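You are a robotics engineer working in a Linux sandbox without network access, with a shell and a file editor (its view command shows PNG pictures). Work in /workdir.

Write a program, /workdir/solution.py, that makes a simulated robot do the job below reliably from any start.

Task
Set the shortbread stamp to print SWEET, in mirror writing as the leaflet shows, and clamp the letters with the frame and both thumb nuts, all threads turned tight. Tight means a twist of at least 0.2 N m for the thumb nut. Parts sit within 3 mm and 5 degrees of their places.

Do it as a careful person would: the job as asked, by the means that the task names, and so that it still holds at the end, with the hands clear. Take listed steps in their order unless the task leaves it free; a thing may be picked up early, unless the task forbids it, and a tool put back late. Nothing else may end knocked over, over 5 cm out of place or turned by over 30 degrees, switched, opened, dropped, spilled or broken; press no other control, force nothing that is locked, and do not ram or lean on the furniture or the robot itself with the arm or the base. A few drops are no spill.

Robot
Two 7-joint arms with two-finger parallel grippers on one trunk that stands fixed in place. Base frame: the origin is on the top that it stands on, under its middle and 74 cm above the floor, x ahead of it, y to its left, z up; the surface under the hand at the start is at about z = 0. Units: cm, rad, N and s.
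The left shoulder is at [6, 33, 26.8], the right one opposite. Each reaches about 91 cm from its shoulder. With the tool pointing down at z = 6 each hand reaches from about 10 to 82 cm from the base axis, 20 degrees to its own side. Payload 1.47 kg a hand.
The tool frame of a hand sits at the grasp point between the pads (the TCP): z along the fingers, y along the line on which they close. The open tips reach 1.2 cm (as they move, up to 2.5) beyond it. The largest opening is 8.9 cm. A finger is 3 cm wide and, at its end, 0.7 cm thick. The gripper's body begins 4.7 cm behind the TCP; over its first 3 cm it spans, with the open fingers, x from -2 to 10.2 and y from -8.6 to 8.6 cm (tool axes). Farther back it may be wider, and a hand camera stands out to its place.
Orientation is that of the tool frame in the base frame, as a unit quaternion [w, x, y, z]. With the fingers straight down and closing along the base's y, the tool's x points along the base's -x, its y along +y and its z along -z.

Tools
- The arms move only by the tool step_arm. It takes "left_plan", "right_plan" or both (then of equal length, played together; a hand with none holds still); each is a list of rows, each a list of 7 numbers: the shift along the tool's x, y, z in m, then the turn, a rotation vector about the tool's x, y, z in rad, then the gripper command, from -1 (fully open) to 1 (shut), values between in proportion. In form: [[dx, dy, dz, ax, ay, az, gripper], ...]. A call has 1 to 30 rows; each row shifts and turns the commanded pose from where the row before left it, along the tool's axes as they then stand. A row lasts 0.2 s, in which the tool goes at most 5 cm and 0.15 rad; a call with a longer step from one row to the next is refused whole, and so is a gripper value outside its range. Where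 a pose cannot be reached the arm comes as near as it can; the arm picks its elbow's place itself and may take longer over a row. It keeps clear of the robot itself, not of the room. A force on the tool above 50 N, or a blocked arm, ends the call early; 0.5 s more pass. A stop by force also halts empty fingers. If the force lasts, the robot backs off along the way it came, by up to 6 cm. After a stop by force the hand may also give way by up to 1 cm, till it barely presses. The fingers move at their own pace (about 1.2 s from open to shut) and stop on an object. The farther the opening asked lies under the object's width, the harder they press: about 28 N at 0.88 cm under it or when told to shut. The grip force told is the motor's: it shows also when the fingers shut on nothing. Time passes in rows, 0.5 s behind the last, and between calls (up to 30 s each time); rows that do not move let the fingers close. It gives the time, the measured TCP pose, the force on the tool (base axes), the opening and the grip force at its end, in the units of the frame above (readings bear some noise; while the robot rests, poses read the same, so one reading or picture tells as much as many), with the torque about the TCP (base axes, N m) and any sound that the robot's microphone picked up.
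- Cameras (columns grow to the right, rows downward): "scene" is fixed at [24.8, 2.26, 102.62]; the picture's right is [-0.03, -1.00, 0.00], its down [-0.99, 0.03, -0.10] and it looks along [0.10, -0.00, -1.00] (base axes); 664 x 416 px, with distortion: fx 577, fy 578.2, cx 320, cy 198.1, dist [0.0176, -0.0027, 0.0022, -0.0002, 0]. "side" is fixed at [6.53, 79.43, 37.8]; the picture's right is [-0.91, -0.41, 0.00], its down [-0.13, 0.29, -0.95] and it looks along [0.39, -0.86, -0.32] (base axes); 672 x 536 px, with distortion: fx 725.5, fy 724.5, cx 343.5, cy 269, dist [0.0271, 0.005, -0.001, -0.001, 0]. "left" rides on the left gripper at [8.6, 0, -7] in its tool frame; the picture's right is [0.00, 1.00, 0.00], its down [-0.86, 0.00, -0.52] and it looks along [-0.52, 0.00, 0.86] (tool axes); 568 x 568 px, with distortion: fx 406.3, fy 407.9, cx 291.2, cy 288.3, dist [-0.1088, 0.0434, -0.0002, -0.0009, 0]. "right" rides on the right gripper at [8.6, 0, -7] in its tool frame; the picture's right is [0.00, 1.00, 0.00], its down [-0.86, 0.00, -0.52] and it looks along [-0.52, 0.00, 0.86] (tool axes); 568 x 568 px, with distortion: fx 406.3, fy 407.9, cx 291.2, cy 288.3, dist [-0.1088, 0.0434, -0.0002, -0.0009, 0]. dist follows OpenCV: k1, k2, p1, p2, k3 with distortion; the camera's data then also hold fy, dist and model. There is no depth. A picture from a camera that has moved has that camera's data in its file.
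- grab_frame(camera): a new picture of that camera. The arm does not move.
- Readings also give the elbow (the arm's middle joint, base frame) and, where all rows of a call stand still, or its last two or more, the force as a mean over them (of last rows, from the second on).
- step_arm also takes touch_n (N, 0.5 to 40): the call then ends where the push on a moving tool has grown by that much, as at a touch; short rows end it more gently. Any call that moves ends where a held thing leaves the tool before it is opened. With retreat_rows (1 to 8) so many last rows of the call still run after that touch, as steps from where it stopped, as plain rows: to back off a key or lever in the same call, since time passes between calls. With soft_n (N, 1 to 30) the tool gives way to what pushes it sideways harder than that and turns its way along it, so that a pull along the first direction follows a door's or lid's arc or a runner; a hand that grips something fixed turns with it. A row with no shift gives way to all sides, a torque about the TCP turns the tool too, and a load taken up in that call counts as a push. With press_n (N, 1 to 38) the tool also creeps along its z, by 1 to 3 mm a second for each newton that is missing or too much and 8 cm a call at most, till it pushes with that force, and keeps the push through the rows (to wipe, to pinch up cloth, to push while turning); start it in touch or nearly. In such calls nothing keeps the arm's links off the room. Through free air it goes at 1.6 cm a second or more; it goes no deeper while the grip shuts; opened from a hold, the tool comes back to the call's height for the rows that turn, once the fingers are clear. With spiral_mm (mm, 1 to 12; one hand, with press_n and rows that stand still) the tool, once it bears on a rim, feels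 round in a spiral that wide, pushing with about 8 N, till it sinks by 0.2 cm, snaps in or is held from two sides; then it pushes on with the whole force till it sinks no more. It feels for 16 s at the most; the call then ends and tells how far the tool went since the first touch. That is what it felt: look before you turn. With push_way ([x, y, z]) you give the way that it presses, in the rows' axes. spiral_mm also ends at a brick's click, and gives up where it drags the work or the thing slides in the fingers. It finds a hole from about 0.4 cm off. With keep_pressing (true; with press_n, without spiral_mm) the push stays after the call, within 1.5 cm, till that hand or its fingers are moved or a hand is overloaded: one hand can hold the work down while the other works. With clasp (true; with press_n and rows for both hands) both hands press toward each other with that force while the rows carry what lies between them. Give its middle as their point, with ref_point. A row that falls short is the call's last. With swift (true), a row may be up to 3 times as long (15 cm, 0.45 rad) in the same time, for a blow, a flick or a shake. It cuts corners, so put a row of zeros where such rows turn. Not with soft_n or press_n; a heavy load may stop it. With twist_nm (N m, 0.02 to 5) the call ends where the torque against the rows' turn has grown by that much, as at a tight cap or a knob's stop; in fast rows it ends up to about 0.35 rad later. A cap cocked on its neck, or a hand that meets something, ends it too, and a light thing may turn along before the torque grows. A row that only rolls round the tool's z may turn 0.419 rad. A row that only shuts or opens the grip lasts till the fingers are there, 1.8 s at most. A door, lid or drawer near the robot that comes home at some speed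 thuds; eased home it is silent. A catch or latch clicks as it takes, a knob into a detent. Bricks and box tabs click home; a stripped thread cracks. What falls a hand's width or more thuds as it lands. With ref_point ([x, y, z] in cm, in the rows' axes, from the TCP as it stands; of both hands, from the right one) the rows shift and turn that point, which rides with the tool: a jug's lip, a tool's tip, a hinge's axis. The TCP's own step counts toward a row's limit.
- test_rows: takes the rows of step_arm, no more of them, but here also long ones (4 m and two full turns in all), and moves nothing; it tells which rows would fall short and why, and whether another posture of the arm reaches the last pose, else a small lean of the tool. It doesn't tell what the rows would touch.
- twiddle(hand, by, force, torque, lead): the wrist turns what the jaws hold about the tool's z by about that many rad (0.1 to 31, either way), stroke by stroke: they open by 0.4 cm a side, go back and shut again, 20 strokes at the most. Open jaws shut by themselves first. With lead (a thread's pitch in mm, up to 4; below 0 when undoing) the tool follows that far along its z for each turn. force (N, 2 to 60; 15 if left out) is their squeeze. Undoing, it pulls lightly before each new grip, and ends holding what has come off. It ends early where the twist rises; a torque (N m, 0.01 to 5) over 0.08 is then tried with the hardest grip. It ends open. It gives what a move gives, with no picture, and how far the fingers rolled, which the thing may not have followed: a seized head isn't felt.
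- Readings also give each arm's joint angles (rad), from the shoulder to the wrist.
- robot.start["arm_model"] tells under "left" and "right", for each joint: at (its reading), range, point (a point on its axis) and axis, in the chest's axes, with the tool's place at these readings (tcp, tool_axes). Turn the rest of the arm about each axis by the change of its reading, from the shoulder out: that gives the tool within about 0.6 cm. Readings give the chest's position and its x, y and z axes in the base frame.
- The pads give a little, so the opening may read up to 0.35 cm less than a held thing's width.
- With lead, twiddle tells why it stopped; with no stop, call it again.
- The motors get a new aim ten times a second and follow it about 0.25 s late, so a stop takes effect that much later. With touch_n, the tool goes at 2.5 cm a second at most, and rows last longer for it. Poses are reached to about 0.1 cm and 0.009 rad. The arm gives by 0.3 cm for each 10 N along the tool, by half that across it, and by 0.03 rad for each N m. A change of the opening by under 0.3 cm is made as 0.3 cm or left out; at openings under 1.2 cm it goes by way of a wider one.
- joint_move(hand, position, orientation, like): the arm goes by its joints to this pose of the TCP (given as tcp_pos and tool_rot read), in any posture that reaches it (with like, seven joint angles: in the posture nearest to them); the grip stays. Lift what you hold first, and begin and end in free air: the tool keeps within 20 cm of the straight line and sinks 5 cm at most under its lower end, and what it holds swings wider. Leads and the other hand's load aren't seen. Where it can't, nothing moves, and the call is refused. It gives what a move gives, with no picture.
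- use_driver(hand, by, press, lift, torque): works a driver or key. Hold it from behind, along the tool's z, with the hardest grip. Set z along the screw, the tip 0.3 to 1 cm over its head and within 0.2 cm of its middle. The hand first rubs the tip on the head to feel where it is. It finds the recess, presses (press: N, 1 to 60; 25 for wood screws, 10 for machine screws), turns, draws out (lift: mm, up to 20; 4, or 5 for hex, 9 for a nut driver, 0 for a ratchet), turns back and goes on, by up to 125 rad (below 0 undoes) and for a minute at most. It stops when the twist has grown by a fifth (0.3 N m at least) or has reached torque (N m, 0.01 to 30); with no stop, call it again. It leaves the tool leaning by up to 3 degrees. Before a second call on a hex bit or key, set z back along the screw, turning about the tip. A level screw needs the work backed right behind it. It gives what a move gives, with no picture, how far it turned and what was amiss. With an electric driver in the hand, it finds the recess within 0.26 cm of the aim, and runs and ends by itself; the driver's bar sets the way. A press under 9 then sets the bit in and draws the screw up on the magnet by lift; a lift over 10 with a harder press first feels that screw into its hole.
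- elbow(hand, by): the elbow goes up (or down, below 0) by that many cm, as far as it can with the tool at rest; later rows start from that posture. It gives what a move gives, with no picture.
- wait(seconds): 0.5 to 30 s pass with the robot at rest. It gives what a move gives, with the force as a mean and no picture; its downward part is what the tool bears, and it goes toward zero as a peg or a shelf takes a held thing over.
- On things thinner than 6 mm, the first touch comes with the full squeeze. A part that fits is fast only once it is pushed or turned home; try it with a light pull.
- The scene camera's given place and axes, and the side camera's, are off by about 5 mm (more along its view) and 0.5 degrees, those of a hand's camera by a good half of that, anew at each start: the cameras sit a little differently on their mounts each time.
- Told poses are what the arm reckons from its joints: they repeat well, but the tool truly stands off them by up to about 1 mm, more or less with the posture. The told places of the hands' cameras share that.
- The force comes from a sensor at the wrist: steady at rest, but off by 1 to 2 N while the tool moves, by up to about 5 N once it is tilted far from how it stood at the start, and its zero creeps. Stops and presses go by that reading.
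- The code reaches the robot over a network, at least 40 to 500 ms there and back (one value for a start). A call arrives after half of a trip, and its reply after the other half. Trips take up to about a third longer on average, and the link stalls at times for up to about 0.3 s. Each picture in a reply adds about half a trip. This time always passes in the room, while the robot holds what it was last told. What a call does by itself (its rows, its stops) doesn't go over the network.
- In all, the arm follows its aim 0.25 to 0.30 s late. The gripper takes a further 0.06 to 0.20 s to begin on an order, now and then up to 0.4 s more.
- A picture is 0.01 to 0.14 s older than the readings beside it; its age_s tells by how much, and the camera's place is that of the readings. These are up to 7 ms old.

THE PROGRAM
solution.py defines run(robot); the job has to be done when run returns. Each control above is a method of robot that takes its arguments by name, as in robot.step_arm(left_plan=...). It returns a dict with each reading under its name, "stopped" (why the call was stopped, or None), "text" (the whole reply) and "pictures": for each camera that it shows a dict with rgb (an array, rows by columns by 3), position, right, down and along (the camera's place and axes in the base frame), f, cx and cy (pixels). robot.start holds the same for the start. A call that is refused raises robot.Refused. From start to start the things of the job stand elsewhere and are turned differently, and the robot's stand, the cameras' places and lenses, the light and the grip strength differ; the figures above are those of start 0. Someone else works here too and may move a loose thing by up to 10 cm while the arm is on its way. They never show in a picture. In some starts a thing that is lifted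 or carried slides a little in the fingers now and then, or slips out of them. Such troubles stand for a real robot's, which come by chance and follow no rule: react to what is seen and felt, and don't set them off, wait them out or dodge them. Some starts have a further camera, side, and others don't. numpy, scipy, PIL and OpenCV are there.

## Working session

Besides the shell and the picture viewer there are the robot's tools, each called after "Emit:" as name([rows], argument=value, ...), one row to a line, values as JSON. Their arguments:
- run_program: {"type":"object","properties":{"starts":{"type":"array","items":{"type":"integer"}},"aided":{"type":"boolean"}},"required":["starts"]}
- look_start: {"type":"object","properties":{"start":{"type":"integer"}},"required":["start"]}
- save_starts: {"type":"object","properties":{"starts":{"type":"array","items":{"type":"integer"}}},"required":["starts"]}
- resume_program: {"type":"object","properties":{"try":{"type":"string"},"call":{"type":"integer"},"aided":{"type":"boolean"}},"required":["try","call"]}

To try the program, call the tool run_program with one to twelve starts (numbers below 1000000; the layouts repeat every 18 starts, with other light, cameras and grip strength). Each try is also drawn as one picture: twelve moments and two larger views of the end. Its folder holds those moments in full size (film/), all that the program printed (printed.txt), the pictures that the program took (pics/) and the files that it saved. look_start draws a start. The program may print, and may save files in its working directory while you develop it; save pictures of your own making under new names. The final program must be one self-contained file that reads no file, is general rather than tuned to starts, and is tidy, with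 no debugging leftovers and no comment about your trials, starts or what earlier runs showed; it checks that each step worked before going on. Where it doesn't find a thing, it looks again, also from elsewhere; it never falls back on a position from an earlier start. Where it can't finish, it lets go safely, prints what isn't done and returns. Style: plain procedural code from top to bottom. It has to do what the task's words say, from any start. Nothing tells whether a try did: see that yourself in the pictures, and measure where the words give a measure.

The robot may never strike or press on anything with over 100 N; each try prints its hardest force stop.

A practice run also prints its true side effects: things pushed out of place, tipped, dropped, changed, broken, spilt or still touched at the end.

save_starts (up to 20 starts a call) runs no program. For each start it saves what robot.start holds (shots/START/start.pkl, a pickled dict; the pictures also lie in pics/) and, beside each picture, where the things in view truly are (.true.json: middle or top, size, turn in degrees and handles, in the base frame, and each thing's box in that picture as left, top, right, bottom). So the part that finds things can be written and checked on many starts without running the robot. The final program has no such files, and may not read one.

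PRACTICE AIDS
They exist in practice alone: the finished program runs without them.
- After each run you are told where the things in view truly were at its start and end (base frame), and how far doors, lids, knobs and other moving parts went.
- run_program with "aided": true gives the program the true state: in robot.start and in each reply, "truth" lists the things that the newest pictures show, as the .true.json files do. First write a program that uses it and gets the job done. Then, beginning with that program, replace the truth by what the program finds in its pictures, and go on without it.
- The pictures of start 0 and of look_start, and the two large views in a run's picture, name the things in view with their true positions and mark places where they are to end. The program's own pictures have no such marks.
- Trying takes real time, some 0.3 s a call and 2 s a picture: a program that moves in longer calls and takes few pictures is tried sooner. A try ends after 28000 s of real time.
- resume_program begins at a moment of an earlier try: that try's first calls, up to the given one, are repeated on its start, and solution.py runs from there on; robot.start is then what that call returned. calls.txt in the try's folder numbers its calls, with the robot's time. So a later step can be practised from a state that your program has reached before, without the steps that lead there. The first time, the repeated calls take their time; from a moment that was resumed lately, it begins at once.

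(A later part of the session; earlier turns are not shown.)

Emit:
run_program(starts=[300006,300007,300008,300009,300010,300011,300012,300013,300014,300015,300016,300017], aided=false)

```text
start 300006: the program ran to its end; ended at 1154 s after 579 calls; force stops 0; side effects: none; picture: runs/030_start300006/film.png
truly, at the start (base frame, cm): stamp block middle [47.1, -1.6, 2.8], turned -97.0 degrees; red letter tile middle [32.5, 11.2, 1.4], turned -153.0 degrees; blue letter tile middle [45.6, 14.6, 2.2], turned -26.0 degrees; yellow letter tile middle [42.7, 34.6, 1.4], turned 113.0 degrees; yellow letter tile middle [38.6, 22.3, 2.2], turned -153.0 degrees; green letter tile middle [35.1, 11.6, 0.8], turned -12.0 degrees; letter frame middle [50.0, -22.4, 2.3], turned -90.0 degrees; thumb nut middle [42.0, -22.8, 1.4], turned 29.0 degrees; thumb nut middle [35.9, -30.9, 0.6], turned -123.0 degrees; purple letter tile middle [49.7, 22.6, 2.2], turned 0.0 degrees; orange letter tile middle [41.2, 28.1, 2.2], turned -90.0 degrees; teal work board middle [45.7, -0.9, 1.0], turned -90.0 degrees; stamp leaflet middle [63.4, -0.8, 13.3], turned -90.0 degrees
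truly, at the end (base frame, cm): stamp block middle [46.9, -1.5, 2.8], turned -98.0 degrees; red letter tile middle [46.4, -5.3, 3.8], turned 82.0 degrees; blue letter tile middle [46.7, -3.3, 3.8], turned -98.0 degrees; yellow letter tile middle [47.2, 0.5, 3.8], turned -98.0 degrees; yellow letter tile middle [46.9, -1.5, 3.8], turned -97.0 degrees; green letter tile middle [47.5, 2.4, 3.8], turned -98.0 degrees; letter frame middle [46.9, -1.4, 3.4], turned -98.0 degrees; thumb nut middle [45.9, -9.2, 4.2], turned 53.0 degrees; thumb nut middle [48.0, 6.3, 4.2], turned 74.0 degrees; orange letter tile middle [41.2, 28.1, 2.2], turned -90.0 degrees
The stamp is set to print SWEET; the frame is on and both nuts are tight.

start 300007: the program ran to its end; ended at 997 s after 492 calls; force stops 0; side effects: none; picture: runs/030_start300007/film.png
truly, at the start (base frame, cm): stamp block middle [39.7, 13.3, 2.8], turned 73.0 degrees; red letter tile middle [50.4, 51.3, 2.2], turned 115.0 degrees; blue letter tile middle [32.9, 38.0, 1.4], turned -158.0 degrees; yellow letter tile middle [31.1, 22.5, 1.4], turned 31.0 degrees; yellow letter tile middle [39.4, 45.5, 2.2], turned 119.0 degrees; green letter tile middle [40.9, 60.7, 1.4], turned -83.0 degrees; letter frame middle [49.5, -1.5, 2.3], turned -90.0 degrees; thumb nut middle [48.6, 16.1, 1.4], turned 20.0 degrees; thumb nut middle [42.1, -0.5, 1.4], turned 143.0 degrees; orange letter tile middle [40.8, 49.0, 2.2], turned -90.0 degrees; purple letter tile middle [49.3, 43.5, 2.2], turned 0.0 degrees; teal work board middle [45.3, 20.0, 1.0], turned -90.0 degrees; stamp leaflet middle [62.9, 20.0, 13.3], turned -90.0 degrees
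truly, at the end (base frame, cm): stamp block middle [39.9, 16.3, 2.8], turned -90.0 degrees; red letter tile middle [39.9, 12.3, 3.8], turned 89.0 degrees; blue letter tile middle [39.9, 14.3, 3.8], turned -91.0 degrees; yellow letter tile middle [39.9, 16.2, 3.8], turned -90.0 degrees; yellow letter tile middle [39.9, 18.2, 3.8], turned -90.0 degrees; green letter tile middle [40.0, 20.1, 3.8], turned -91.0 degrees; letter frame middle [39.9, 16.2, 3.4], turned -91.0 degrees; thumb nut middle [40.0, 24.1, 4.2], turned 15.0 degrees; thumb nut middle [39.8, 8.5, 4.2], turned 139.0 degrees; orange letter tile middle [40.8, 49.0, 2.2], turned -90.0 degrees; purple letter tile middle [49.3, 43.5, 2.2], turned 0.0 degrees
The stamp is set to print SWEET; the frame is on and both nuts are tight.

start 300008: the program ran to its end; ended at 1350 s after 668 calls; force stops 0; side effects: none; picture: runs/030_start300008/film.png
truly, at the start (base frame, cm): stamp block middle [42.3, 10.0, 2.8], turned -90.0 degrees; red letter tile middle [31.3, 11.3, 1.4], turned 121.0 degrees; blue letter tile middle [35.8, 29.3, 1.4], turned -16.0 degrees; yellow letter tile middle [44.4, 35.5, 2.2], turned 6.0 degrees; yellow letter tile middle [51.0, 37.8, 2.2], turned -110.0 degrees; green letter tile middle [46.0, 48.2, 1.4], turned -89.0 degrees; letter frame middle [49.5, -11.5, 2.3], turned -90.0 degrees; thumb nut middle [41.8, -4.5, 1.4], turned -115.0 degrees; thumb nut middle [38.4, -24.2, 1.0], turned 22.0 degrees; stamp leaflet middle [62.9, 10.0, 13.3], turned -90.0 degrees; teal work board middle [45.3, 10.0, 1.0], turned -90.0 degrees; purple letter tile middle [49.3, 33.5, 2.2], turned 0.0 degrees; orange letter tile middle [40.8, 39.0, 2.2], turned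 -90.0 degrees
truly, at the end (base frame, cm): stamp block middle [42.4, 10.2, 2.8], turned -91.0 degrees; red letter tile middle [42.3, 6.3, 3.8], turned 89.0 degrees; blue letter tile middle [42.3, 8.3, 3.8], turned -91.0 degrees; yellow letter tile middle [42.4, 10.2, 3.8], turned -91.0 degrees; yellow letter tile middle [42.4, 12.2, 3.8], turned -91.0 degrees; green letter tile middle [42.5, 14.1, 3.8], turned -91.0 degrees; letter frame middle [42.3, 10.3, 3.4], turned -91.0 degrees; thumb nut middle [42.3, 2.4, 4.2], turned -119.0 degrees; thumb nut middle [42.5, 18.0, 4.2], turned 139.0 degrees; orange letter tile middle [40.8, 39.0, 2.2], turned -90.0 degrees; purple letter tile middle [49.3, 33.5, 2.2], turned 0.0 degrees
Looking again: the S tile is not where it was.
Looking again: the E tile slipped out of the fingers.
Looking again: the frame slipped out of the fingers.
Looking again: the left hand finds no free way.
The stamp is set to print SWEET; the frame is on and both nuts are tight.

start 300009: the program ran to its end; ended at 1115 s after 539 calls; force stops 0; side effects: none; picture: runs/030_start300009/film.png
truly, at the start (base frame, cm): stamp block middle [36.7, 7.4, 2.7], turned -41.0 degrees; red letter tile middle [41.8, 18.3, 2.2], turned 11.0 degrees; blue letter tile middle [39.0, 47.9, 1.4], turned -118.0 degrees; yellow letter tile middle [48.9, 56.3, 1.4], turned 13.0 degrees; yellow letter tile middle [32.0, 39.3, 1.4], turned -72.0 degrees; green letter tile middle [32.9, 33.6, 1.4], turned -40.0 degrees; letter frame middle [49.6, -8.5, 2.3], turned -91.0 degrees; thumb nut middle [49.0, 12.7, 1.4], turned -135.0 degrees; thumb nut middle [36.1, -15.6, 1.0], turned -172.0 degrees; orange letter tile middle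 [41.5, 42.1, 2.2], turned -91.0 degrees; purple letter tile middle [49.9, 36.5, 2.2], turned -1.0 degrees; teal work board middle [45.6, 13.0, 1.0], turned -91.0 degrees; stamp leaflet middle [63.2, 12.8, 13.3], turned -91.0 degrees
truly, at the end (base frame, cm): stamp block middle [40.4, 3.2, 2.8], turned 88.0 degrees; red letter tile middle [40.3, -0.7, 3.8], turned 89.0 degrees; blue letter tile middle [40.4, 1.3, 3.8], turned -91.0 degrees; yellow letter tile middle [40.5, 5.2, 3.8], turned -92.0 degrees; yellow letter tile middle [40.4, 3.2, 3.8], turned -91.0 degrees; green letter tile middle [40.5, 7.2, 3.8], turned -91.0 degrees; letter frame middle [40.5, 3.3, 3.4], turned -92.0 degrees; thumb nut middle [40.7, 11.0, 4.2], turned 128.0 degrees; thumb nut middle [40.2, -4.6, 4.3], turned -105.0 degrees; orange letter tile middle [41.5, 42.1, 2.2], turned -91.0 degrees; purple letter tile middle [50.0, 36.5, 2.2], turned -1.0 degrees
The stamp is set to print SWEET; the frame is on and both nuts are tight.

start 300010: the program ran to its end; ended at 1313 s after 562 calls; force stops 0; side effects: none; picture: runs/030_start300010/film.png
truly, at the start (base frame, cm): stamp block middle [42.5, 19.5, 2.8], turned -90.0 degrees; red letter tile middle [32.0, 35.9, 1.4], turned -100.0 degrees; blue letter tile middle [45.1, 47.9, 2.2], turned -54.0 degrees; yellow letter tile middle [33.7, 31.5, 1.4], turned -81.0 degrees; yellow letter tile middle [35.7, 24.6, 1.4], turned 99.0 degrees; green letter tile middle [48.2, 34.0, 2.2], turned -23.0 degrees; letter frame middle [49.6, -2.1, 2.3], turned -90.0 degrees; thumb nut middle [40.4, -11.8, 1.4], turned 159.0 degrees; thumb nut middle [48.6, 10.8, 1.4], turned -142.0 degrees; purple letter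 tile middle [49.6, 42.9, 2.2], turned 0.0 degrees; orange letter tile middle [41.1, 48.5, 2.2], turned -90.0 degrees; stamp leaflet middle [63.1, 19.4, 13.3], turned -90.0 degrees; teal work board middle [45.5, 19.4, 1.0], turned -90.0 degrees
truly, at the end (base frame, cm): stamp block middle [42.1, 20.3, 2.8], turned -90.0 degrees; red letter tile middle [42.2, 16.4, 3.8], turned 90.0 degrees; blue letter tile middle [42.2, 18.4, 3.8], turned -90.0 degrees; yellow letter tile middle [42.2, 22.3, 3.8], turned -90.0 degrees; yellow letter tile middle [42.2, 20.3, 3.8], turned -90.0 degrees; green letter tile middle [42.1, 24.2, 3.8], turned -90.0 degrees; letter frame middle [42.1, 20.3, 3.4], turned -90.0 degrees; thumb nut middle [42.1, 28.1, 4.2], turned -142.0 degrees; thumb nut middle [42.1, 12.5, 4.3], turned -136.0 degrees; orange letter tile middle [41.2, 48.5, 2.2], turned -90.0 degrees; purple letter tile middle [49.7, 42.9, 2.2], turned 0.0 degrees
Looking again: the S tile is not where it was.
The stamp is set to print SWEET; the frame is on and both nuts are tight.

start 300011: the program ran to its end; ended at 1041 s after 487 calls; force stops 0; side effects: none; picture: runs/030_start300011/film.png
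truly, at the start (base frame, cm): stamp block middle [42.0, 16.9, 2.8], turned 27.0 degrees; red letter tile middle [45.0, 37.1, 2.2], turned 171.0 degrees; blue letter tile middle [47.8, 52.2, 2.2], turned -52.0 degrees; yellow letter tile middle [47.8, 27.6, 2.2], turned 6.0 degrees; yellow letter tile middle [38.2, 44.3, 2.2], turned 165.0 degrees; green letter tile middle [32.5, 31.9, 1.4], turned 48.0 degrees; letter frame middle [49.5, -1.5, 2.3], turned -90.0 degrees; thumb nut middle [42.6, -4.6, 1.4], turned 16.0 degrees; thumb nut middle [37.4, -14.6, 0.6], turned 116.0 degrees; purple letter tile middle [49.3, 43.5, 2.2], turned 0.0 degrees; orange letter tile middle [40.8, 49.0, 2.2], turned -90.0 degrees; stamp leaflet middle [62.9, 20.0, 13.3], turned -90.0 degrees; teal work board middle [45.3, 20.0, 1.0], turned -90.0 degrees
truly, at the end (base frame, cm): stamp block middle [40.2, 15.9, 2.8], turned -90.0 degrees; red letter tile middle [40.2, 12.0, 3.8], turned 89.0 degrees; blue letter tile middle [40.2, 13.9, 3.8], turned -90.0 degrees; yellow letter tile middle [40.3, 15.9, 3.8], turned -91.0 degrees; yellow letter tile middle [40.3, 17.8, 3.8], turned -91.0 degrees; green letter tile middle [40.3, 19.8, 3.8], turned -90.0 degrees; letter frame middle [40.2, 15.9, 3.4], turned -91.0 degrees; thumb nut middle [40.2, 8.1, 4.3], turned 48.0 degrees; thumb nut middle [40.3, 23.7, 4.2], turned 173.0 degrees; orange letter tile middle [40.8, 49.0, 2.2], turned -90.0 degrees; purple letter tile middle [49.3, 43.5, 2.2], turned 0.0 degrees
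The stamp is set to print SWEET; the frame is on and both nuts are tight.

start 300012: the program ran to its end; ended at 1197 s after 484 calls; force stops 0; side effects: none; picture: runs/030_start300012/film.png
truly, at the start (base frame, cm): stamp block middle [42.8, 10.2, 2.8], turned -89.0 degrees; red letter tile middle [35.9, 22.9, 1.4], turned 175.0 degrees; blue letter tile middle [31.1, 16.3, 1.4], turned 109.0 degrees; yellow letter tile middle [35.9, 33.8, 1.4], turned -56.0 degrees; yellow letter tile middle [48.6, 52.5, 1.4], turned 129.0 degrees; green letter tile middle [30.3, 23.9, 1.4], turned 40.0 degrees; letter frame middle [50.3, -11.2, 2.3], turned -89.0 degrees; thumb nut middle [49.6, 10.3, 1.4], turned 94.0 degrees; thumb nut middle [38.2, -15.2, 1.4], turned -131.0 degrees; orange letter tile middle [40.9, 39.2, 2.2], turned -89.0 degrees; purple letter tile middle [49.5, 33.8, 2.2], turned 1.0 degrees; stamp leaflet middle [63.4, 10.5, 13.3], turned -89.0 degrees; teal work board middle [45.8, 10.2, 1.0], turned -89.0 degrees
truly, at the end (base frame, cm): stamp block middle [42.8, 10.8, 2.8], turned -89.0 degrees; red letter tile middle [42.8, 6.8, 3.8], turned -90.0 degrees; blue letter tile middle [42.8, 8.8, 3.8], turned -90.0 degrees; yellow letter tile middle [42.8, 10.8, 3.8], turned -90.0 degrees; yellow letter tile middle [42.8, 12.7, 3.8], turned -90.0 degrees; green letter tile middle [42.7, 14.7, 3.8], turned -90.0 degrees; letter frame middle [42.8, 10.7, 3.4], turned -89.0 degrees; thumb nut middle [42.9, 3.0, 4.3], turned 101.0 degrees; thumb nut middle [42.7, 18.6, 4.2], turned -100.0 degrees; orange letter tile middle [41.0, 39.2, 2.2], turned -89.0 degrees; purple letter tile middle [49.5, 33.8, 2.2], turned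 1.0 degrees
The stamp is set to print SWEET; the frame is on and both nuts are tight.

start 300013: the program ran to its end; ended at 1359 s after 682 calls; force stops 0; side effects: none; picture: runs/030_start300013/film.png
truly, at the start (base frame, cm): stamp block middle [36.0, 15.3, 2.7], turned 27.0 degrees; red letter tile middle [30.5, 39.9, 1.4], turned 174.0 degrees; blue letter tile middle [52.7, 43.2, 2.2], turned -105.0 degrees; yellow letter tile middle [35.9, 50.7, 1.4], turned 2.0 degrees; yellow letter tile middle [47.8, 49.7, 1.4], turned 170.0 degrees; green letter tile middle [30.0, 29.3, 1.4], turned -166.0 degrees; letter frame middle [49.5, -6.5, 2.3], turned -90.0 degrees; thumb nut middle [44.4, -7.0, 1.4], turned -80.0 degrees; thumb nut middle [49.5, 11.8, 1.4], turned 137.0 degrees; orange letter tile middle [40.8, 44.0, 2.2], turned -90.0 degrees; purple letter tile middle [49.3, 38.5, 2.2], turned 0.0 degrees; teal work board middle [45.3, 15.0, 1.0], turned -90.0 degrees; stamp leaflet middle [62.9, 15.0, 13.3], turned -90.0 degrees
truly, at the end (base frame, cm): stamp block middle [40.3, 10.7, 2.8], turned -90.0 degrees; red letter tile middle [40.3, 6.8, 3.8], turned 90.0 degrees; blue letter tile middle [40.3, 8.8, 3.8], turned -90.0 degrees; yellow letter tile middle [40.3, 12.7, 3.8], turned -90.0 degrees; yellow letter tile middle [40.3, 10.7, 3.8], turned -90.0 degrees; green letter tile middle [40.3, 14.6, 3.8], turned -90.0 degrees; letter frame middle [40.3, 10.7, 3.4], turned -91.0 degrees; thumb nut middle [40.2, 2.9, 4.2], turned -82.0 degrees; thumb nut middle [40.3, 18.5, 4.2], turned 44.0 degrees; orange letter tile middle [40.8, 44.0, 2.2], turned -90.0 degrees; purple letter tile middle [49.3, 38.5,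 2.2], turned 0.0 degrees
Looking again: the T tile slipped out of the fingers.
Looking again: the T tile slipped out of the fingers.
Looking again: the T tile slipped out of the fingers.
The stamp is set to print SWEET; the frame is on and both nuts are tight.

start 300014: the program ran to its end; ended at 1168 s after 524 calls; force stops 0; side effects: none; picture: runs/030_start300014/film.png
truly, at the start (base frame, cm): stamp block middle [36.2, 11.2, 2.7], turned 5.0 degrees; red letter tile middle [34.2, 24.9, 1.4], turned -124.0 degrees; blue letter tile middle [34.2, 47.2, 1.4], turned -113.0 degrees; yellow letter tile middle [49.9, 49.2, 2.2], turned 5.0 degrees; yellow letter tile middle [41.1, 21.8, 2.2], turned -160.0 degrees; green letter tile middle [32.3, 30.6, 1.4], turned -160.0 degrees; letter frame middle [49.5, -1.5, 2.3], turned -90.0 degrees; thumb nut middle [45.8, 19.7, 1.4], turned -40.0 degrees; thumb nut middle [43.2, -11.7, 1.4], turned -166.0 degrees; stamp leaflet middle [62.9, 20.0, 13.3], turned -90.0 degrees; teal work board middle [45.3, 20.0, 1.0], turned -90.0 degrees; purple letter tile middle [49.3, 43.5, 2.2], turned 0.0 degrees; orange letter tile middle [40.8, 49.0, 2.2], turned -90.0 degrees
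truly, at the end (base frame, cm): stamp block middle [33.0, 8.0, 2.0], turned 89.0 degrees; red letter tile middle [33.0, 4.1, 3.0], turned -91.0 degrees; blue letter tile middle [33.0, 6.1, 3.0], turned -91.0 degrees; yellow letter tile middle [33.1, 10.0, 3.0], turned -91.0 degrees; yellow letter tile middle [33.0, 8.0, 3.0], turned -91.0 degrees; green letter tile middle [33.1, 11.9, 3.0], turned -91.0 degrees; letter frame middle [33.1, 8.0, 2.7], turned -91.0 degrees; thumb nut middle [33.2, 15.8, 3.4], turned -46.0 degrees; thumb nut middle [32.8, 0.2, 3.5], turned -153.0 degrees; orange letter tile middle [40.8, 49.0, 2.2], turned -90.0 degrees; purple letter tile middle [49.3, 43.5, 2.2], turned 0.0 degrees
The stamp is set to print SWEET; the frame is on and both nuts are tight.

start 300015: the program ran to its end; ended at 1629 s after 844 calls; force stops 0; side effects: none; picture: runs/030_start300015/film.png
truly, at the start (base frame, cm): stamp block middle [37.3, 15.0, 2.8], turned -90.0 degrees; red letter tile middle [33.6, 27.7, 2.2], turned 20.0 degrees; blue letter tile middle [35.9, 47.5, 2.2], turned -16.0 degrees; yellow letter tile middle [41.5, 45.7, 2.2], turned 77.0 degrees; yellow letter tile middle [30.1, 17.6, 0.8], turned 2.0 degrees; green letter tile middle [44.3, 16.3, 2.2], turned 85.0 degrees; letter frame middle [44.5, -6.5, 2.3], turned -90.0 degrees; thumb nut middle [39.9, -19.8, 0.6], turned 17.0 degrees; thumb nut middle [33.7, -18.6, 1.1], turned -11.0 degrees; purple letter tile middle [44.3, 38.5, 2.2], turned 0.0 degrees; orange letter tile middle [35.8, 44.0, 2.2], turned -90.0 degrees; stamp leaflet middle [57.9, 15.0, 13.3], turned -90.0 degrees; teal work board middle [40.3, 15.0, 1.0], turned -90.0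 degrees
truly, at the end (base frame, cm): stamp block middle [37.2, 14.9, 2.8], turned -90.0 degrees; red letter tile middle [37.2, 11.0, 3.8], turned -90.0 degrees; blue letter tile middle [37.1, 13.0, 3.8], turned -90.0 degrees; yellow letter tile middle [37.2, 16.9, 3.8], turned -90.0 degrees; yellow letter tile middle [37.2, 14.9, 3.8], turned -90.0 degrees; green letter tile middle [37.1, 18.8, 3.8], turned -90.0 degrees; letter frame middle [37.1, 14.9, 3.4], turned -90.0 degrees; thumb nut middle [37.2, 7.1, 4.2], turned 102.0 degrees; thumb nut middle [37.2, 22.7, 4.2], turned 81.0 degrees; orange letter tile middle [35.8, 44.0, 2.2], turned -90.0 degrees; purple letter tile middle [44.3, 38.5, 2.2], turned 0.0 degrees
Looking again: the S tile slipped out of the fingers.
Looking again: the S tile slipped out of the fingers.
Looking again: the W tile slipped out of the fingers.
Looking again: the T tile slipped out of the fingers.
Looking again: the nut slipped out of the fingers.
The stamp is set to print SWEET; the frame is on and both nuts are tight.

start 300016: the program ran to its end; ended at 1166 s after 623 calls; force stops 0; side effects: none; picture: runs/030_start300016/film.png
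truly, at the start (base frame, cm): stamp block middle [39.9, 14.7, 2.8], turned -9.0 degrees; red letter tile middle [48.6, 26.9, 2.2], turned -150.0 degrees; blue letter tile middle [45.2, 46.3, 2.2], turned 14.0 degrees; yellow letter tile middle [30.4, 28.7, 1.4], turned 57.0 degrees; yellow letter tile middle [34.1, 21.1, 0.8], turned 176.0 degrees; green letter tile middle [38.6, 54.7, 1.4], turned 2.0 degrees; letter frame middle [49.5, -1.5, 2.3], turned -90.0 degrees; thumb nut middle [42.4, -4.6, 1.4], turned 116.0 degrees; thumb nut middle [37.3, 4.7, 1.4], turned -110.0 degrees; purple letter tile middle [49.3, 43.5, 2.2], turned 0.0 degrees; stamp leaflet middle [62.9, 20.0, 13.3], turned -90.0 degrees; orange letter tile middle [40.8, 49.0, 2.2], turned -90.0 degrees; teal work board middle [45.3, 20.0, 1.0], turned -90.0 degrees
truly, at the end (base frame, cm): stamp block middle [42.3, 17.8, 2.8], turned 89.0 degrees; red letter tile middle [42.2, 13.9, 3.8], turned 90.0 degrees; blue letter tile middle [42.2, 15.8, 3.8], turned -91.0 degrees; yellow letter tile middle [42.3, 17.7, 3.8], turned -90.0 degrees; yellow letter tile middle [42.3, 19.7, 3.8], turned -91.0 degrees; green letter tile middle [42.3, 21.7, 3.8], turned -90.0 degrees; letter frame middle [42.3, 17.8, 3.4], turned -91.0 degrees; thumb nut middle [42.4, 25.6, 4.2], turned 144.0 degrees; thumb nut middle [42.2, 10.0, 4.2], turned -117.0 degrees; orange letter tile middle [40.8, 49.0, 2.2], turned -90.0 degrees; purple letter tile middle [49.3, 43.5, 2.2], turned 0.0 degrees
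Looking again: the E tile is not where it was.
The stamp is set to print SWEET; the frame is on and both nuts are tight.

start 300017: the program ran to its end; ended at 1226 s after 586 calls; force stops 0; side effects: none; picture: runs/030_start300017/film.png
truly, at the start (base frame, cm): stamp block middle [38.3, 8.4, 2.8], turned -1.0 degrees; red letter tile middle [45.3, 23.1, 2.2], turned 58.0 degrees; blue letter tile middle [31.3, 42.1, 1.4], turned 129.0 degrees; yellow letter tile middle [57.9, 38.1, 0.8], turned 61.0 degrees; yellow letter tile middle [34.8, 22.7, 0.8], turned 142.0 degrees; green letter tile middle [30.6, 23.1, 1.4], turned -89.0 degrees; letter frame middle [49.5, -11.5, 2.3], turned -90.0 degrees; thumb nut middle [41.1, -16.4, 1.4], turned 7.0 degrees; thumb nut middle [38.4, -25.0, 0.6], turned 158.0 degrees; purple letter tile middle [49.3, 33.5, 2.2], turned 0.0 degrees; orange letter tile middle [40.8, 39.0, 2.2], turned -90.0 degrees; teal work board middle [45.3, 10.0, 1.0], turned -90.0 degrees; stamp leaflet middle [62.9, 10.0, 13.3], turned -90.0 degrees
truly, at the end (base frame, cm): stamp block middle [40.0, 6.0, 2.8], turned -90.0 degrees; red letter tile middle [40.0, 2.1, 3.8], turned 90.0 degrees; blue letter tile middle [40.0, 4.0, 3.8], turned -91.0 degrees; yellow letter tile middle [40.0, 7.9, 3.8], turned -90.0 degrees; yellow letter tile middle [40.0, 5.9, 3.8], turned -90.0 degrees; green letter tile middle [40.1, 9.8, 3.8], turned -91.0 degrees; letter frame middle [40.0, 5.9, 3.4], turned -90.0 degrees; thumb nut middle [40.0, -1.8, 4.2], turned 33.0 degrees; thumb nut middle [40.1, 13.8, 4.2], turned -175.0 degrees; orange letter tile middle [40.8, 39.0, 2.2], turned -90.0 degrees; purple letter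 tile middle [49.3, 33.5, 2.2], turned 0.0 degrees
Looking again: the S tile is not where it was.
The stamp is set to print SWEET; the frame is on and both nuts are tight.
```

```bash
cd /workdir && sed -n 520,1060p solution.py
```

```text
    return np.float32(cv2.resize(canvas, (side, side), interpolation=cv2.INTER_AREA)) / 255


def coloured_part(patch, kind, pose):
    """Per pixel of a patch, how surely a thing at this pose shows its colour there."""
    return draw(patch, kind, pose) @ np.float32((1, 1, 1, 0.3 * (kind == "nut")))


def compare(patch, kind, pose):
    """Per pixel: how the drawn outline misses the colour, and how the tones vary within a face."""
    layers = cv2.GaussianBlur(draw(patch, kind, pose), (0, 0), 0.8)
    whole = layers.sum(axis=2)
    near = cv2.dilate(whole, np.ones((7, 7))) * patch["counts"]
    # The side of a nut that stands on its rim mirrors less of the ground.
    unsure = layers[..., 3] * (0.5 + 0.5 * abs(pose[2, 2]) if kind == "nut" else 1)
    outline = (whole - unsure - patch["mask"] * (1 - unsure)) * near
    # Blur lets a colour's mask grow or shrink a little all round.
    border = 4 * whole * (1 - whole) * near
    outline -= border * np.clip((border * outline).sum() / ((border ** 2).sum() + 1), -0.4, 0.3)
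    inside = patch["counts"] * np.clip(5 * whole - 4, 0, 1)
    faces, tones = (layers * inside[..., None]).reshape(-1, 4), (patch["tones"] * inside).ravel()
    even = faces @ np.linalg.solve(faces.T @ faces + 0.01 * np.eye(4), faces.T @ tones)
    shading = 1.5 * (even - tones).reshape(inside.shape)
    return np.dstack([outline, shading]), (whole * patch["counts"]).sum()


def differences(patches, kind, pose, blur):
    return np.concatenate([cv2.GaussianBlur(compare(patch, kind, pose)[0], (0, 0), blur).ravel()
                           for patch in patches])


def misfit(patches, kind, pose):
    """How badly a thing at this pose explains the patches: 0 is perfect, 1 not at all."""
    errors, areas = zip(*(compare(patch, kind, pose) for patch in patches))
    return (1 + sum((error ** 2).sum() for error in errors)) / (1 + sum(areas))


def fit_colour(patches, kind, pose, ways, blurs=(1.5, 1.5, 1.0, 1.0, 0.5)):
    """Move a pose until the drawn thing matches the patches.

    ways lists the shifts and turns that are allowed, each as six numbers in base axes.
    """
    for blur in blurs:
        probes = 0.04 * np.hstack([ways[:, :3] @ pose[:3, :3], ways[:, 3:] @ pose[:3, :3]])
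        error = differences(patches, kind, pose, blur)
        jacobian = np.array([differences(patches, kind, pose @ nudge(probe), blur)
                             - differences(patches, kind, pose @ nudge(-probe), blur)
                             for probe in probes]).T / 2
        step = np.linalg.solve(jacobian.T @ jacobian + 0.03 * np.eye(len(ways)), -jacobian.T @ error)
        # The drawing's coarse pixels make the step come out too short.
        pose = min((pose @ nudge(stretch * step @ probes) for stretch in (1, 2, 4)),
                   key=lambda pose: length(differences(patches, kind, pose, blur)))
    return pose


def underside(kind, pose):
    """The height of a thing's lowest point."""
    return corners(pose @ BOXES[kind])[..., 2].min()


def guesses(patch, kind, point, floors, may_lean):
    """Poses in which the thing may lie near a point, each slid onto the patch's colour."""
    if kind == "nut":
        tilts = (np.pi / 2, 1.0, 0.4) if may_lean or len(floors) > 1 else (np.pi / 2,)
        attitudes = [np.eye(4)] + [turn(z=angle) @ turn(x=tilt) for angle in angles(8) for tilt in tilts]
    else:
        attitudes = [turn(z=angle) @ rest for rest in RESTS + LEANINGS * may_lean for angle in angles(20)]
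    floors = np.unique(np.maximum(floors, patch["sunk to"] - POCKET_DEPTH * (kind != "nut")))
    view, margin = patch["view"], len(patch["mask"]) // 5
    seen = np.pad((2 * patch["mask"] - 1) * patch["counts"], margin)
    poses = []
    for attitude in attitudes:
        height = -underside(kind, attitude)
        pose = shift(*at_height(view, project(view, point), floors[0] + height)) @ attitude
        match = cv2.matchTemplate(seen, coloured_part(patch, kind, pose), cv2.TM_CCORR)
        slide = np.array(cv2.minMaxLoc(cv2.GaussianBlur(match, (0, 0), 1.5))[3]) - margin
        pixel = project(view, point) + slide * patch["pitch"]
        poses += [shift(*at_height(view, pixel, floor + height)) @ attitude for floor in floors]
    return poses


def doubt(fit):
    """A fit's misfit; more for a tilted nut, whose side fits much, and for a letter that is already set."""
    if fit["kind"] == "nut":
        return fit["misfit"] + 0.08 * lean(fit["pose"])
    count = sum(part["kind"] == fit["kind"] for part in seated())
    return fit["misfit"] + 0.15 * (0 < WORD.count(fit["kind"]) == count)


def rated_fit(patches, kind, pose, floor):
    """The thing at this pose with its misfit, which grows where it would sink into what it rests on."""
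    sunk = max(0, floor - 0.5 - underside(kind, pose))
    return {"kind": kind, "pose": pose, "misfit": misfit(patches, kind, pose) + 0.5 * sunk}


def identify(views, colour, point, floors, others, hints=()):
    """The tile or nut of this colour near a point, resting about at one of these heights.

    hints are things that it may well be.
    """
    patches = [cut_out(view, colour, point, others) for view in views]
    ways = ANY_WAY if len(views) > 1 else ON_THE_LEVEL
    may_lean = len(views) > 1 and NOW["failures"] > 0
    fits = []
    for kind in (kind for kind in COLOUR if COLOUR[kind] == colour):
        starts = []
        for pose in sorted(guesses(patches[0], kind, point, floors, may_lean),
                           key=lambda pose: misfit(patches, kind, pose)):
            if all(length(offset(pose, other)[3:]) > 0.35 for other in starts):
                starts.append(pose)
            if len(starts) == (3 if kind == "nut" else 8):
                break
        for pose in starts + [hint["pose"] for hint in hints if hint["kind"] == kind]:
            pose = fit_colour(patches, kind, pose, ways)
            if kind == "nut":
                twins = [pose if pose[2, 2] > 0 else pose @ turn(x=np.pi)]
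            else:
                twins = [pose, pose @ turn(z=np.pi)]
            fits += [rated_fit(patches, kind, twin, floors[0]) for twin in twins]
    finer = []
    for fit in sorted(fits, key=doubt)[:3]:
        pose = fit_colour(patches, fit["kind"], fit["pose"], ways, (1.0, 0.5, 0.5))
        finer.append(rated_fit(patches, fit["kind"], pose, floors[0]))
    return min(finer, key=doubt)


# ------------------------------------------------------- reach and clearance

# The hand behind its fingers as balls (x, y, z, radius) in the tool frame.
HAND_BALLS = np.array([(0, -3, -7.3, 3.0), (0, 3, -7.3, 3.0), (0, -2, -11, 3.8), (0, 2, -11, 3.8),
                       (0, 0, -15, 4.7), (0, 0, -19, 5.5), (0, 0, -25, 5.5), (9.4, 0, -8.4, 2.4),
                       (6, 0, -11, 1.2), (-4.4, -1.2, -10.2, 2.5), (-4.4, 1.2, -10.2, 2.5)])
CUBE_EDGES = np.array([[*np.roll((share, a, b), roll), 1.0] for share in np.linspace(-1, 1, 9)
                       for a in (-1, 1) for b in (-1, 1) for roll in range(3)]).T
TABLE = np.array([box(300, 300, (-50, 0))])
TRUNK = box((-40, 8), 45, (-50, 100))


def hand_down(x, y, z, yaw, pitch=0.0):
    """A tool pose with the fingers down; at yaw 0 the camera is on the robot's side.

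    A positive pitch swings the fingers toward the camera's side.
    """
    return shift(x, y, z) @ turn(z=yaw) @ FINGERS_DOWN @ turn(y=pitch)


def arm_chain(hand, joints):
    """The tool's pose and each joint's point and axis at these joint angles."""
    model, chain = NOW["arms"][hand], NOW["chest"]
    points, axes = [], []
    for point, axis, angle in zip(model["point"], model["axis"], joints - np.array(model["at"])):
        points.append(carry(chain, point))
        axes.append(chain[:3, :3] @ axis)
        link = turn(*np.multiply(axis, angle))
        link[:3, 3] = point - link[:3, :3] @ point
        chain = chain @ link
    tool = shift(*model["tcp"])
    tool[:3, :3] = np.transpose(model["tool_axes"])
    return chain @ tool, np.array(points), np.array(axes)


def shoulder(hand):
    return carry(NOW["chest"], NOW["arms"][hand]["point"][0])


def posture(hand, goal):
    """Joint angles, elbow up, that put the tool at a pose; None if it is out of easy reach."""
    limits = np.array(NOW["arms"][hand]["range"]) + (0.08, -0.08)
    out = goal[:3, 3] - shoulder(hand)
    joints = np.array([np.arctan2(out[1], out[0]) * NOW["arms"][hand]["axis"][0][2],
                       0, 0, 2.2, 0, 0.94, 0])
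    tool, _, axes = arm_chain(hand, joints)
    joints[6] = wrap(heading(goal) - heading(tool)) * np.sign(axes[6, 2])
    for _ in range(25):
        tool, points, axes = arm_chain(hand, joints)
        error = np.r_[(goal - tool)[:3, 3] / 30, tool[:3, :3] @ offset(tool, goal)[3:]]
        if length(error) < 1e-3:
            easy = joints[3] > 0.7 and joints[5] > 0.25 and limits[6, 0] < joints[6] < limits[6, 1]
            return joints if easy else None
        jacobian = np.vstack([np.cross(axes, tool[:3, 3] - points).T / 30, axes.T])
        jacobian[:, 2] = 0
        step = jacobian.T @ np.linalg.solve(jacobian @ jacobian.T + 1e-4 * np.eye(6), error)
        joints += step / max(1, np.abs(step).max() / 0.4)
        joints = np.r_[np.clip(joints, *limits.T)[:6], wrap(joints[6])]
    return None


def solid_boxes(thing):
    """A thing's boxes in the base frame, with a tile's letter as one box."""
    boxes = BOXES[thing["kind"]]
    if thing["kind"] in STROKES:
        boxes = np.array([*boxes[:2], box(0.6, 0.7, (BODY_TOP, TILE_HALF))])
    return thing["pose"] @ boxes


def edge_points(boxes):
    return (boxes @ CUBE_EDGES)[:, :3].transpose(0, 2, 1).reshape(-1, 3)


def space_between(boxes, things):
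    """The least distance between some boxes and any of these things, up to 6 cm."""
    points = edge_points(boxes)
    least = 6.0
    for thing in things:
        others = solid_boxes(thing)
        near = distances(others, points).min()
        if near < 6:
            least = min(least, near, distances(boxes, edge_points(others)).min())
    return least


def furniture():
    """The boxes of what stands high behind the board."""
    return NOW["board"] @ np.vstack([LEAFLET, WALL])


def ground():
    return np.vstack([TABLE, NOW["board"] @ BOXES["board"]])


def rest_of_robot(hand):
    """The boxes that an arm leaves to the trunk and to the other arm."""
    x, y, _ = shoulder(OTHER[hand])
    return np.array([TRUNK, shift(x, y) @ box(15, 15, 100),
                     shift(0, y + 35 * np.sign(y)) @ box(45, 30, 100)])


def arm_space(hand, joints, leeway=0.0):
    """How far the arm and the hand's body stay from everything, less what is wanted.

    leeway is how far they may reach into the margin around the rest of the robot.
    """
    tool, points, _ = arm_chain(hand, joints)
    forearm = np.linspace(points[5], points[3], 6)
    centres = np.vstack([carry(tool, HAND_BALLS[:, :3]), forearm])
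    radii = np.r_[HAND_BALLS[:, 3], np.full(len(forearm), 6.5)]
    low = np.vstack([ground()] + [solid_boxes(thing) for thing in NOW["things"]])
    return min((distances(low, centres) - radii).min() - 0.7,
               (distances(furniture(), centres) - radii).min() - 1.0,
               (distances(rest_of_robot(hand), centres) - radii)[:len(HAND_BALLS) + 1].min() + leeway)


def finger_space(tool, gap, but=()):
    """How far the fingers stay from all things but some; the ground may come very near."""
    boxes = tool @ finger_boxes(gap)
    points = edge_points(boxes)
    beside = np.vstack([points + (0.2 * np.cos(a), 0.2 * np.sin(a), 0) for a in angles(4)])
    if distances(ground(), beside[beside[:, 2] < points[:, 2].min() + 2.5]).min() < 0.1:
        return -1.0
    return min(space_between(boxes, all_but(*but)), distances(furniture(), points).min() - 0.5)


def much_alike(first, second):
    between = offset(first, second)
    return length(between[:3]) < 3 and length(between[3:]) < 0.15


def feasible(hand, tool):
    """Whether a hand can take a pose, and has not just failed to get to one like it."""
    if any(much_alike(tool, barred) for barred in NOW["barred"][hand]):
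        return False
    joints = posture(hand, tool)
    return joints is not None and arm_space(hand, joints, min(NOW["failures"], 4)) > 0


def all_but(*some):
    return [thing for thing in NOW["things"] if not any(thing is one for one in some)]


def name_of(kind):
    return f"{kind} tile" if kind in STROKES else kind


def things_of(kind):
    return [thing for thing in NOW["things"] if thing["kind"] == kind]


# -------------------------------------------------------------------- moving

WIDEST = 8.88
BODY_ROWS = 25  # the gripper's body may show in so many rows at the foot of a picture


def reading(hand, name):
    return np.array(NOW["reply"][f"{hand}_{name}"])


def tool_pose(hand):
    w, x, y, z = reading(hand, "tool_rot")
    pose = shift(*reading(hand, "tcp_pos"))
    pose[:3, :3] = Rotation.from_quat((x, y, z, w)).as_matrix()
    return pose


def settle():
    NOW["reply"] = NOW["robot"].wait(seconds=0.5)


def check_load(hand):
    """Raise a setback if what the hand held has left its fingers."""
    held = NOW["held"][hand]
    if held and ("left the tool" in NOW["reply"]["text"]
                 or reading(hand, "finger_gap") < held["width"] - 0.6):
        NOW["held"][hand] = None
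        NOW["aim"][hand] = tool_pose(hand)
        raise Setback(f"the {name_of(held['kind'])} slipped out of the fingers")


def play(hand, steps, **options):
    """Run rows, each given as the six numbers of a nudge. Tells whether they ran to their end."""
    order = 1 - 2 * max(NOW["gap"][hand], 0) / WIDEST
    rows = [[*np.multiply(step, (0.01, 0.01, 0.01, 1, 1, 1)).tolist(), float(order)] for step in steps]
    NOW["reply"] = NOW["robot"].step_arm(**{f"{hand}_plan": rows}, **options)
    NOW["aim"][hand] = tool_pose(hand)
    check_load(hand)
    return not NOW["reply"]["stopped"] and "out of reach" not in NOW["reply"]["text"]


def glide(hand, goal, stride=1.5, **options):
    """Move the tool straight to a pose, stride cm a row. Tells whether it got there."""
    start = NOW["aim"][hand]
    way = offset(start, goal)
    count = int(max(1, np.ceil(length(way[:3]) / stride), np.ceil(length(way[3:]) / 0.12)))
    path = [start @ nudge(way * index / count) for index in range(count + 1)]
    steps = [offset(here, there) for here, there in zip(path, path[1:])]
    for first in range(0, count, 30):
        if not play(hand, steps[first:first + 30], **options):
            return False
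    NOW["aim"][hand] = goal
    return True


def grip(hand, gap):
    """Open or shut the fingers; gives the opening that they came to."""
    if gap != NOW["gap"][hand]:
        NOW["gap"][hand] = gap
        glide(hand, NOW["aim"][hand])
    return float(reading(hand, "finger_gap"))


def upward(tool):
    """The way out from between things: up, but in the plane of the fingers."""
    way = (0, 0, 1) - tool[2, 1] * tool[:3, 1]
    return way / length(way)


def raised(tool, by):
    return shift(*by * upward(tool)) @ tool


def load_boxes(hand, tool):
    """The boxes of the fingers and of what they hold, with the tool at a pose."""
    boxes = finger_boxes(max(NOW["gap"][hand], float(reading(hand, "finger_gap"))))
    held = NOW["held"][hand]
    return tool @ (boxes if held is None else np.vstack([boxes, solid_boxes(held)]))


def move_joints(hand, goal, joints):
    """Go to a pose by the joints. Tells whether the arm got there."""
    x, y, z, w = Rotation.from_matrix(goal[:3, :3]).as_quat().tolist()
    try:
        NOW["reply"] = NOW["robot"].joint_move(hand=hand, position=goal[:3, 3].tolist(),
                                               orientation=[w, x, y, z], like=joints.tolist())
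    except NOW["robot"].Refused:
        return False
    check_load(hand)
    miss = offset(goal, tool_pose(hand))
    there = length(miss[:3]) < 0.3 and length(miss[3:]) < 0.02
    NOW["aim"][hand] = goal if there else tool_pose(hand)
    return there


def swing(hand, goal, last):
    """Go by the joints at once or, where that is refused, in four parts. Tells whether the arm got there."""
    for parts in (1, 4):
        stops = np.linspace(reading(hand, "joint angles"), last, parts + 1)[1:-1]
        if (all(move_joints(hand, arm_chain(hand, joints)[0], joints) for joints in stops)
                and move_joints(hand, goal, last)):
            return True
    return False


def swing_is_clear(hand, first, last):
    """Whether arm, fingers and load pass over everything between two postures."""
    low = np.vstack([ground()] + [solid_boxes(thing) for thing in NOW["things"]])
    spaces = []
    for joints in np.linspace(first, last, 3 + int(np.abs(last - first).max() / 0.12)):
        points = edge_points(load_boxes(hand, arm_chain(hand, joints)[0]))
        if distances(low, points).min() < 0.9 or points[:, 2].min() < 5.5:
            return False
        spaces.append(min(arm_space(hand, joints, 5), distances(furniture(), points).min() - 1.0))
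    return spaces[-1] > 0 and min(spaces) > min(spaces[0], spaces[-1], 1.5) - 0.3


def way_out(hand, tool, level, drawn_back):
    """Two poses: one that lifts fingers and load to a level, and one that may draw back from the leaflet."""
    lifted = raised(tool, max(0, level - corners(load_boxes(hand, tool))[..., 2].min()))
    back = drawn_back * max(0, 3 + carry(inverse(NOW["board"]), lifted[:3, 3])[1])
    return [lifted, shift(*-back * NOW["board"][:3, 1]) @ lifted]


def follow(hand, poses, **options):
    """Glide through some poses. Tells whether the tool got to the last."""
    return all(np.allclose(NOW["aim"][hand], pose, atol=0.004) or glide(hand, pose, **options)
               for pose in poses)


def cross_over(hand, goal):
    """Bring the tool up and, by the joints, across to above a pose. Tells whether it got there."""
    start = NOW["aim"][hand]
    for level, drawn_back in ((6.5, False), (8, False), (7, True), (10, False), (13, False),
                              (13, True), (17, False), (22, True), (28, False)):
        leaving, coming = (way_out(hand, end, level, drawn_back) for end in (start, goal))
        first, last, above = (posture(hand, pose) for pose in (leaving[-1], coming[-1], coming[0]))
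        if last is None or above is None or not (first is None or swing_is_clear(hand, first, last)):
            continue
        # The arm picks its elbow's place itself, so the swing is checked again from how it stands.
        if (follow(hand, leaving) and swing_is_clear(hand, reading(hand, "joint angles"), last)
                and swing(hand, coming[-1], last)):
            return follow(hand, coming[:1])
    return False


def travel(hand, goal):
    """Bring the tool to a pose: up, across and down."""
    start = NOW["aim"][hand]
    near = length((goal - start)[:2, 3]) < 2.5 and length(offset(start, goal)[3:]) < 0.3
    detour = hand_down(32, 0.3 * shoulder(hand)[1], 22, 0)
    above = near or cross_over(hand, goal) or (cross_over(hand, detour) and cross_over(hand, goal))
    if not (above and follow(hand, [goal], touch_n=8)):
        NOW["barred"][hand].append(goal)
        raise Setback(f"the {hand} hand finds no free way")


def park(hand):
    """Put a hand out of the other's way, beside its own shoulder."""
    x, y, _ = shoulder(hand)
    travel(hand, hand_down(x + 20, y + 19 * np.sign(y), 28, 1.2 * np.sign(y), 0.3))


def refine_mount(hand, picture):
    """Learn from a picture of the open fingers how the camera sits, unless that is well known."""
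    if NOW["mount fit"][hand] < 0.93 and NOW["gap"][hand] == WIDEST:
        mount, share = calibrate(picture, NOW["told mount"][hand], float(reading(hand, "finger_gap")))
        if share > NOW["mount fit"][hand]:
            NOW["mount"][hand], NOW["mount fit"][hand] = mount, share


def hand_view(hand, picture):
    """The view of a hand's picture; the picture's axes tell the tool's turn most finely."""
    tool = told_pose(picture) @ inverse(NOW["told mount"][hand])
    tool[:3, 3] = reading(hand, "tcp_pos")
    view = make_view(picture, tool @ NOW["mount"][hand], NOW["cast"][hand])
    view["tool"] = tool
    view["free"] = 1 - covered(view, tool @ finger_boxes(float(reading(hand, "finger_gap"))), 2)
    view["free"][-BODY_ROWS:] = 0
    return view


def look(hand):
    """A view from a hand's camera, taken at rest."""
    settle()
    check_load(hand)
    picture = NOW["robot"].grab_frame(camera=hand)["pictures"][hand]
    refine_mount(hand, picture)
    return hand_view(hand, picture)


# ------------------------------------------------------------------- finding

MAP_STEP = 0.25
MAP = np.stack(np.meshgrid(np.arange(0, 85, MAP_STEP), np.arange(-85, 85, MAP_STEP)), axis=-1)


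def edge_map(views, images, z):
    """The direction of edges at height z as seen from above, as doubled angles."""
    total, count = np.zeros(MAP.shape, np.float32), np.full(MAP.shape[:2], 0.01, np.float32)
    for view, image in zip(views, images):
        pixels = project(view, np.dstack([MAP, np.full(count.shape, z)]))
        seen = cv2.erode(read(view["free"], pixels), np.ones((5, 5)))
        flat = np.atleast_3d(read(cv2.GaussianBlur(image, (0, 0), 0.8), pixels))
        dy, dx = np.gradient(flat, axis=(0, 1))
        doubled = np.dstack([(dy * dy - dx * dx).sum(axis=2), -2 * (dx * dy).sum(axis=2)])
        total += doubled * (seen / (length(doubled) + 0.015))[..., None]
        count += seen
    return total / count[..., None]


def likely_places(field, edges, z, count):
    """The level poses at which these edges match an edge map best."""
    middle = int(length(edges[:, :2]).max() / MAP_STEP) + 4
    field = np.pad(field, ((middle, middle), (middle, middle), (0, 0)))
    matches = []
    for yaw in np.arange(-np.pi, 0, 2 / middle):
        turned = turn(z=yaw)
        columns, rows = np.int32(np.round(carry(turned, edges[:, :3])[:, :2] / MAP_STEP)).T + middle
        x, y, _ = carry(turned, edges[:, 3:6]).T
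        pattern = np.zeros((2 * middle + 1, 2 * middle + 1, 2), np.float32)
        pattern[rows, columns] = np.c_[x * x - y * y, 2 * x * y]
        match = cv2.matchTemplate(field, cv2.GaussianBlur(pattern, (0, 0), 0.8), cv2.TM_CCORR)
        _, best, _, (column, row) = cv2.minMaxLoc(match)
        matches.append((best, shift(*MAP[row, column], z) @ turned))
    places = []
    for _, pose in sorted(matches, key=lambda match: -match[0]):
        if len(places) < count and all(length((pose - other)[:2, 3]) > 0.6 for other in places):
            places.append(pose)
    return places


def find_board(views):
    """Find the teal board; the leaflet stands at its far edge."""
    field = edge_map(views, [view["masks"]["teal"] for view in views], BOARD_TOP)
    pose = likely_places(field, EDGES["board"], BOARD_TOP, 1)[0]
    inside = carry(pose, rim(32, 7, 0, 1.0)[:, :3])
    teal = np.max([read(view["masks"]["teal"], project(view, inside)) for view in views], axis=0)
    if teal.mean() < 0.5:
        raise Setback("the work board is not to be seen")
    NOW["board"] = fit_edges(views, EDGES["board"], (), pose,
                             (0.5, 0.5, 1e-3, 1e-5, 1e-5, 0.02), (6, 4, 4))[0]


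def without_leaflet(view):
    """The same view, but for the leaflet's drawings of all the parts."""
    return dict(view, free=view["free"] * (1 - covered(view, NOW["board"] @ DRAWINGS, 0)))


def seated():
    return [thing for thing in NOW["things"] if "seat" in thing]


def shape_of(kind):
    """Edges and boxes of a thing; the block's include those of all that is seated on it."""
    parts = seated() if kind == "block" else []
    edges, boxes = EDGES[kind], BOXES[kind]
    for part in parts:
        if part["kind"] == "frame":
            edges = np.vstack([edges[edges[:, 2] > 0], moved_edges(part["seat"], EDGES["frame"])])
        elif part["kind"] in STROKES:
            in_pocket = (np.abs(edges[:, :2] - part["seat"][:2, 3]) < (0.9, 1.3)).all(axis=1)
            edges = np.vstack([edges[~in_pocket], moved_edges(part["seat"], rim(0.78, 0.88, BODY_TOP, 0.4))])
        boxes = np.vstack([boxes, solid_boxes(dict(part, pose=part["seat"]))])
```

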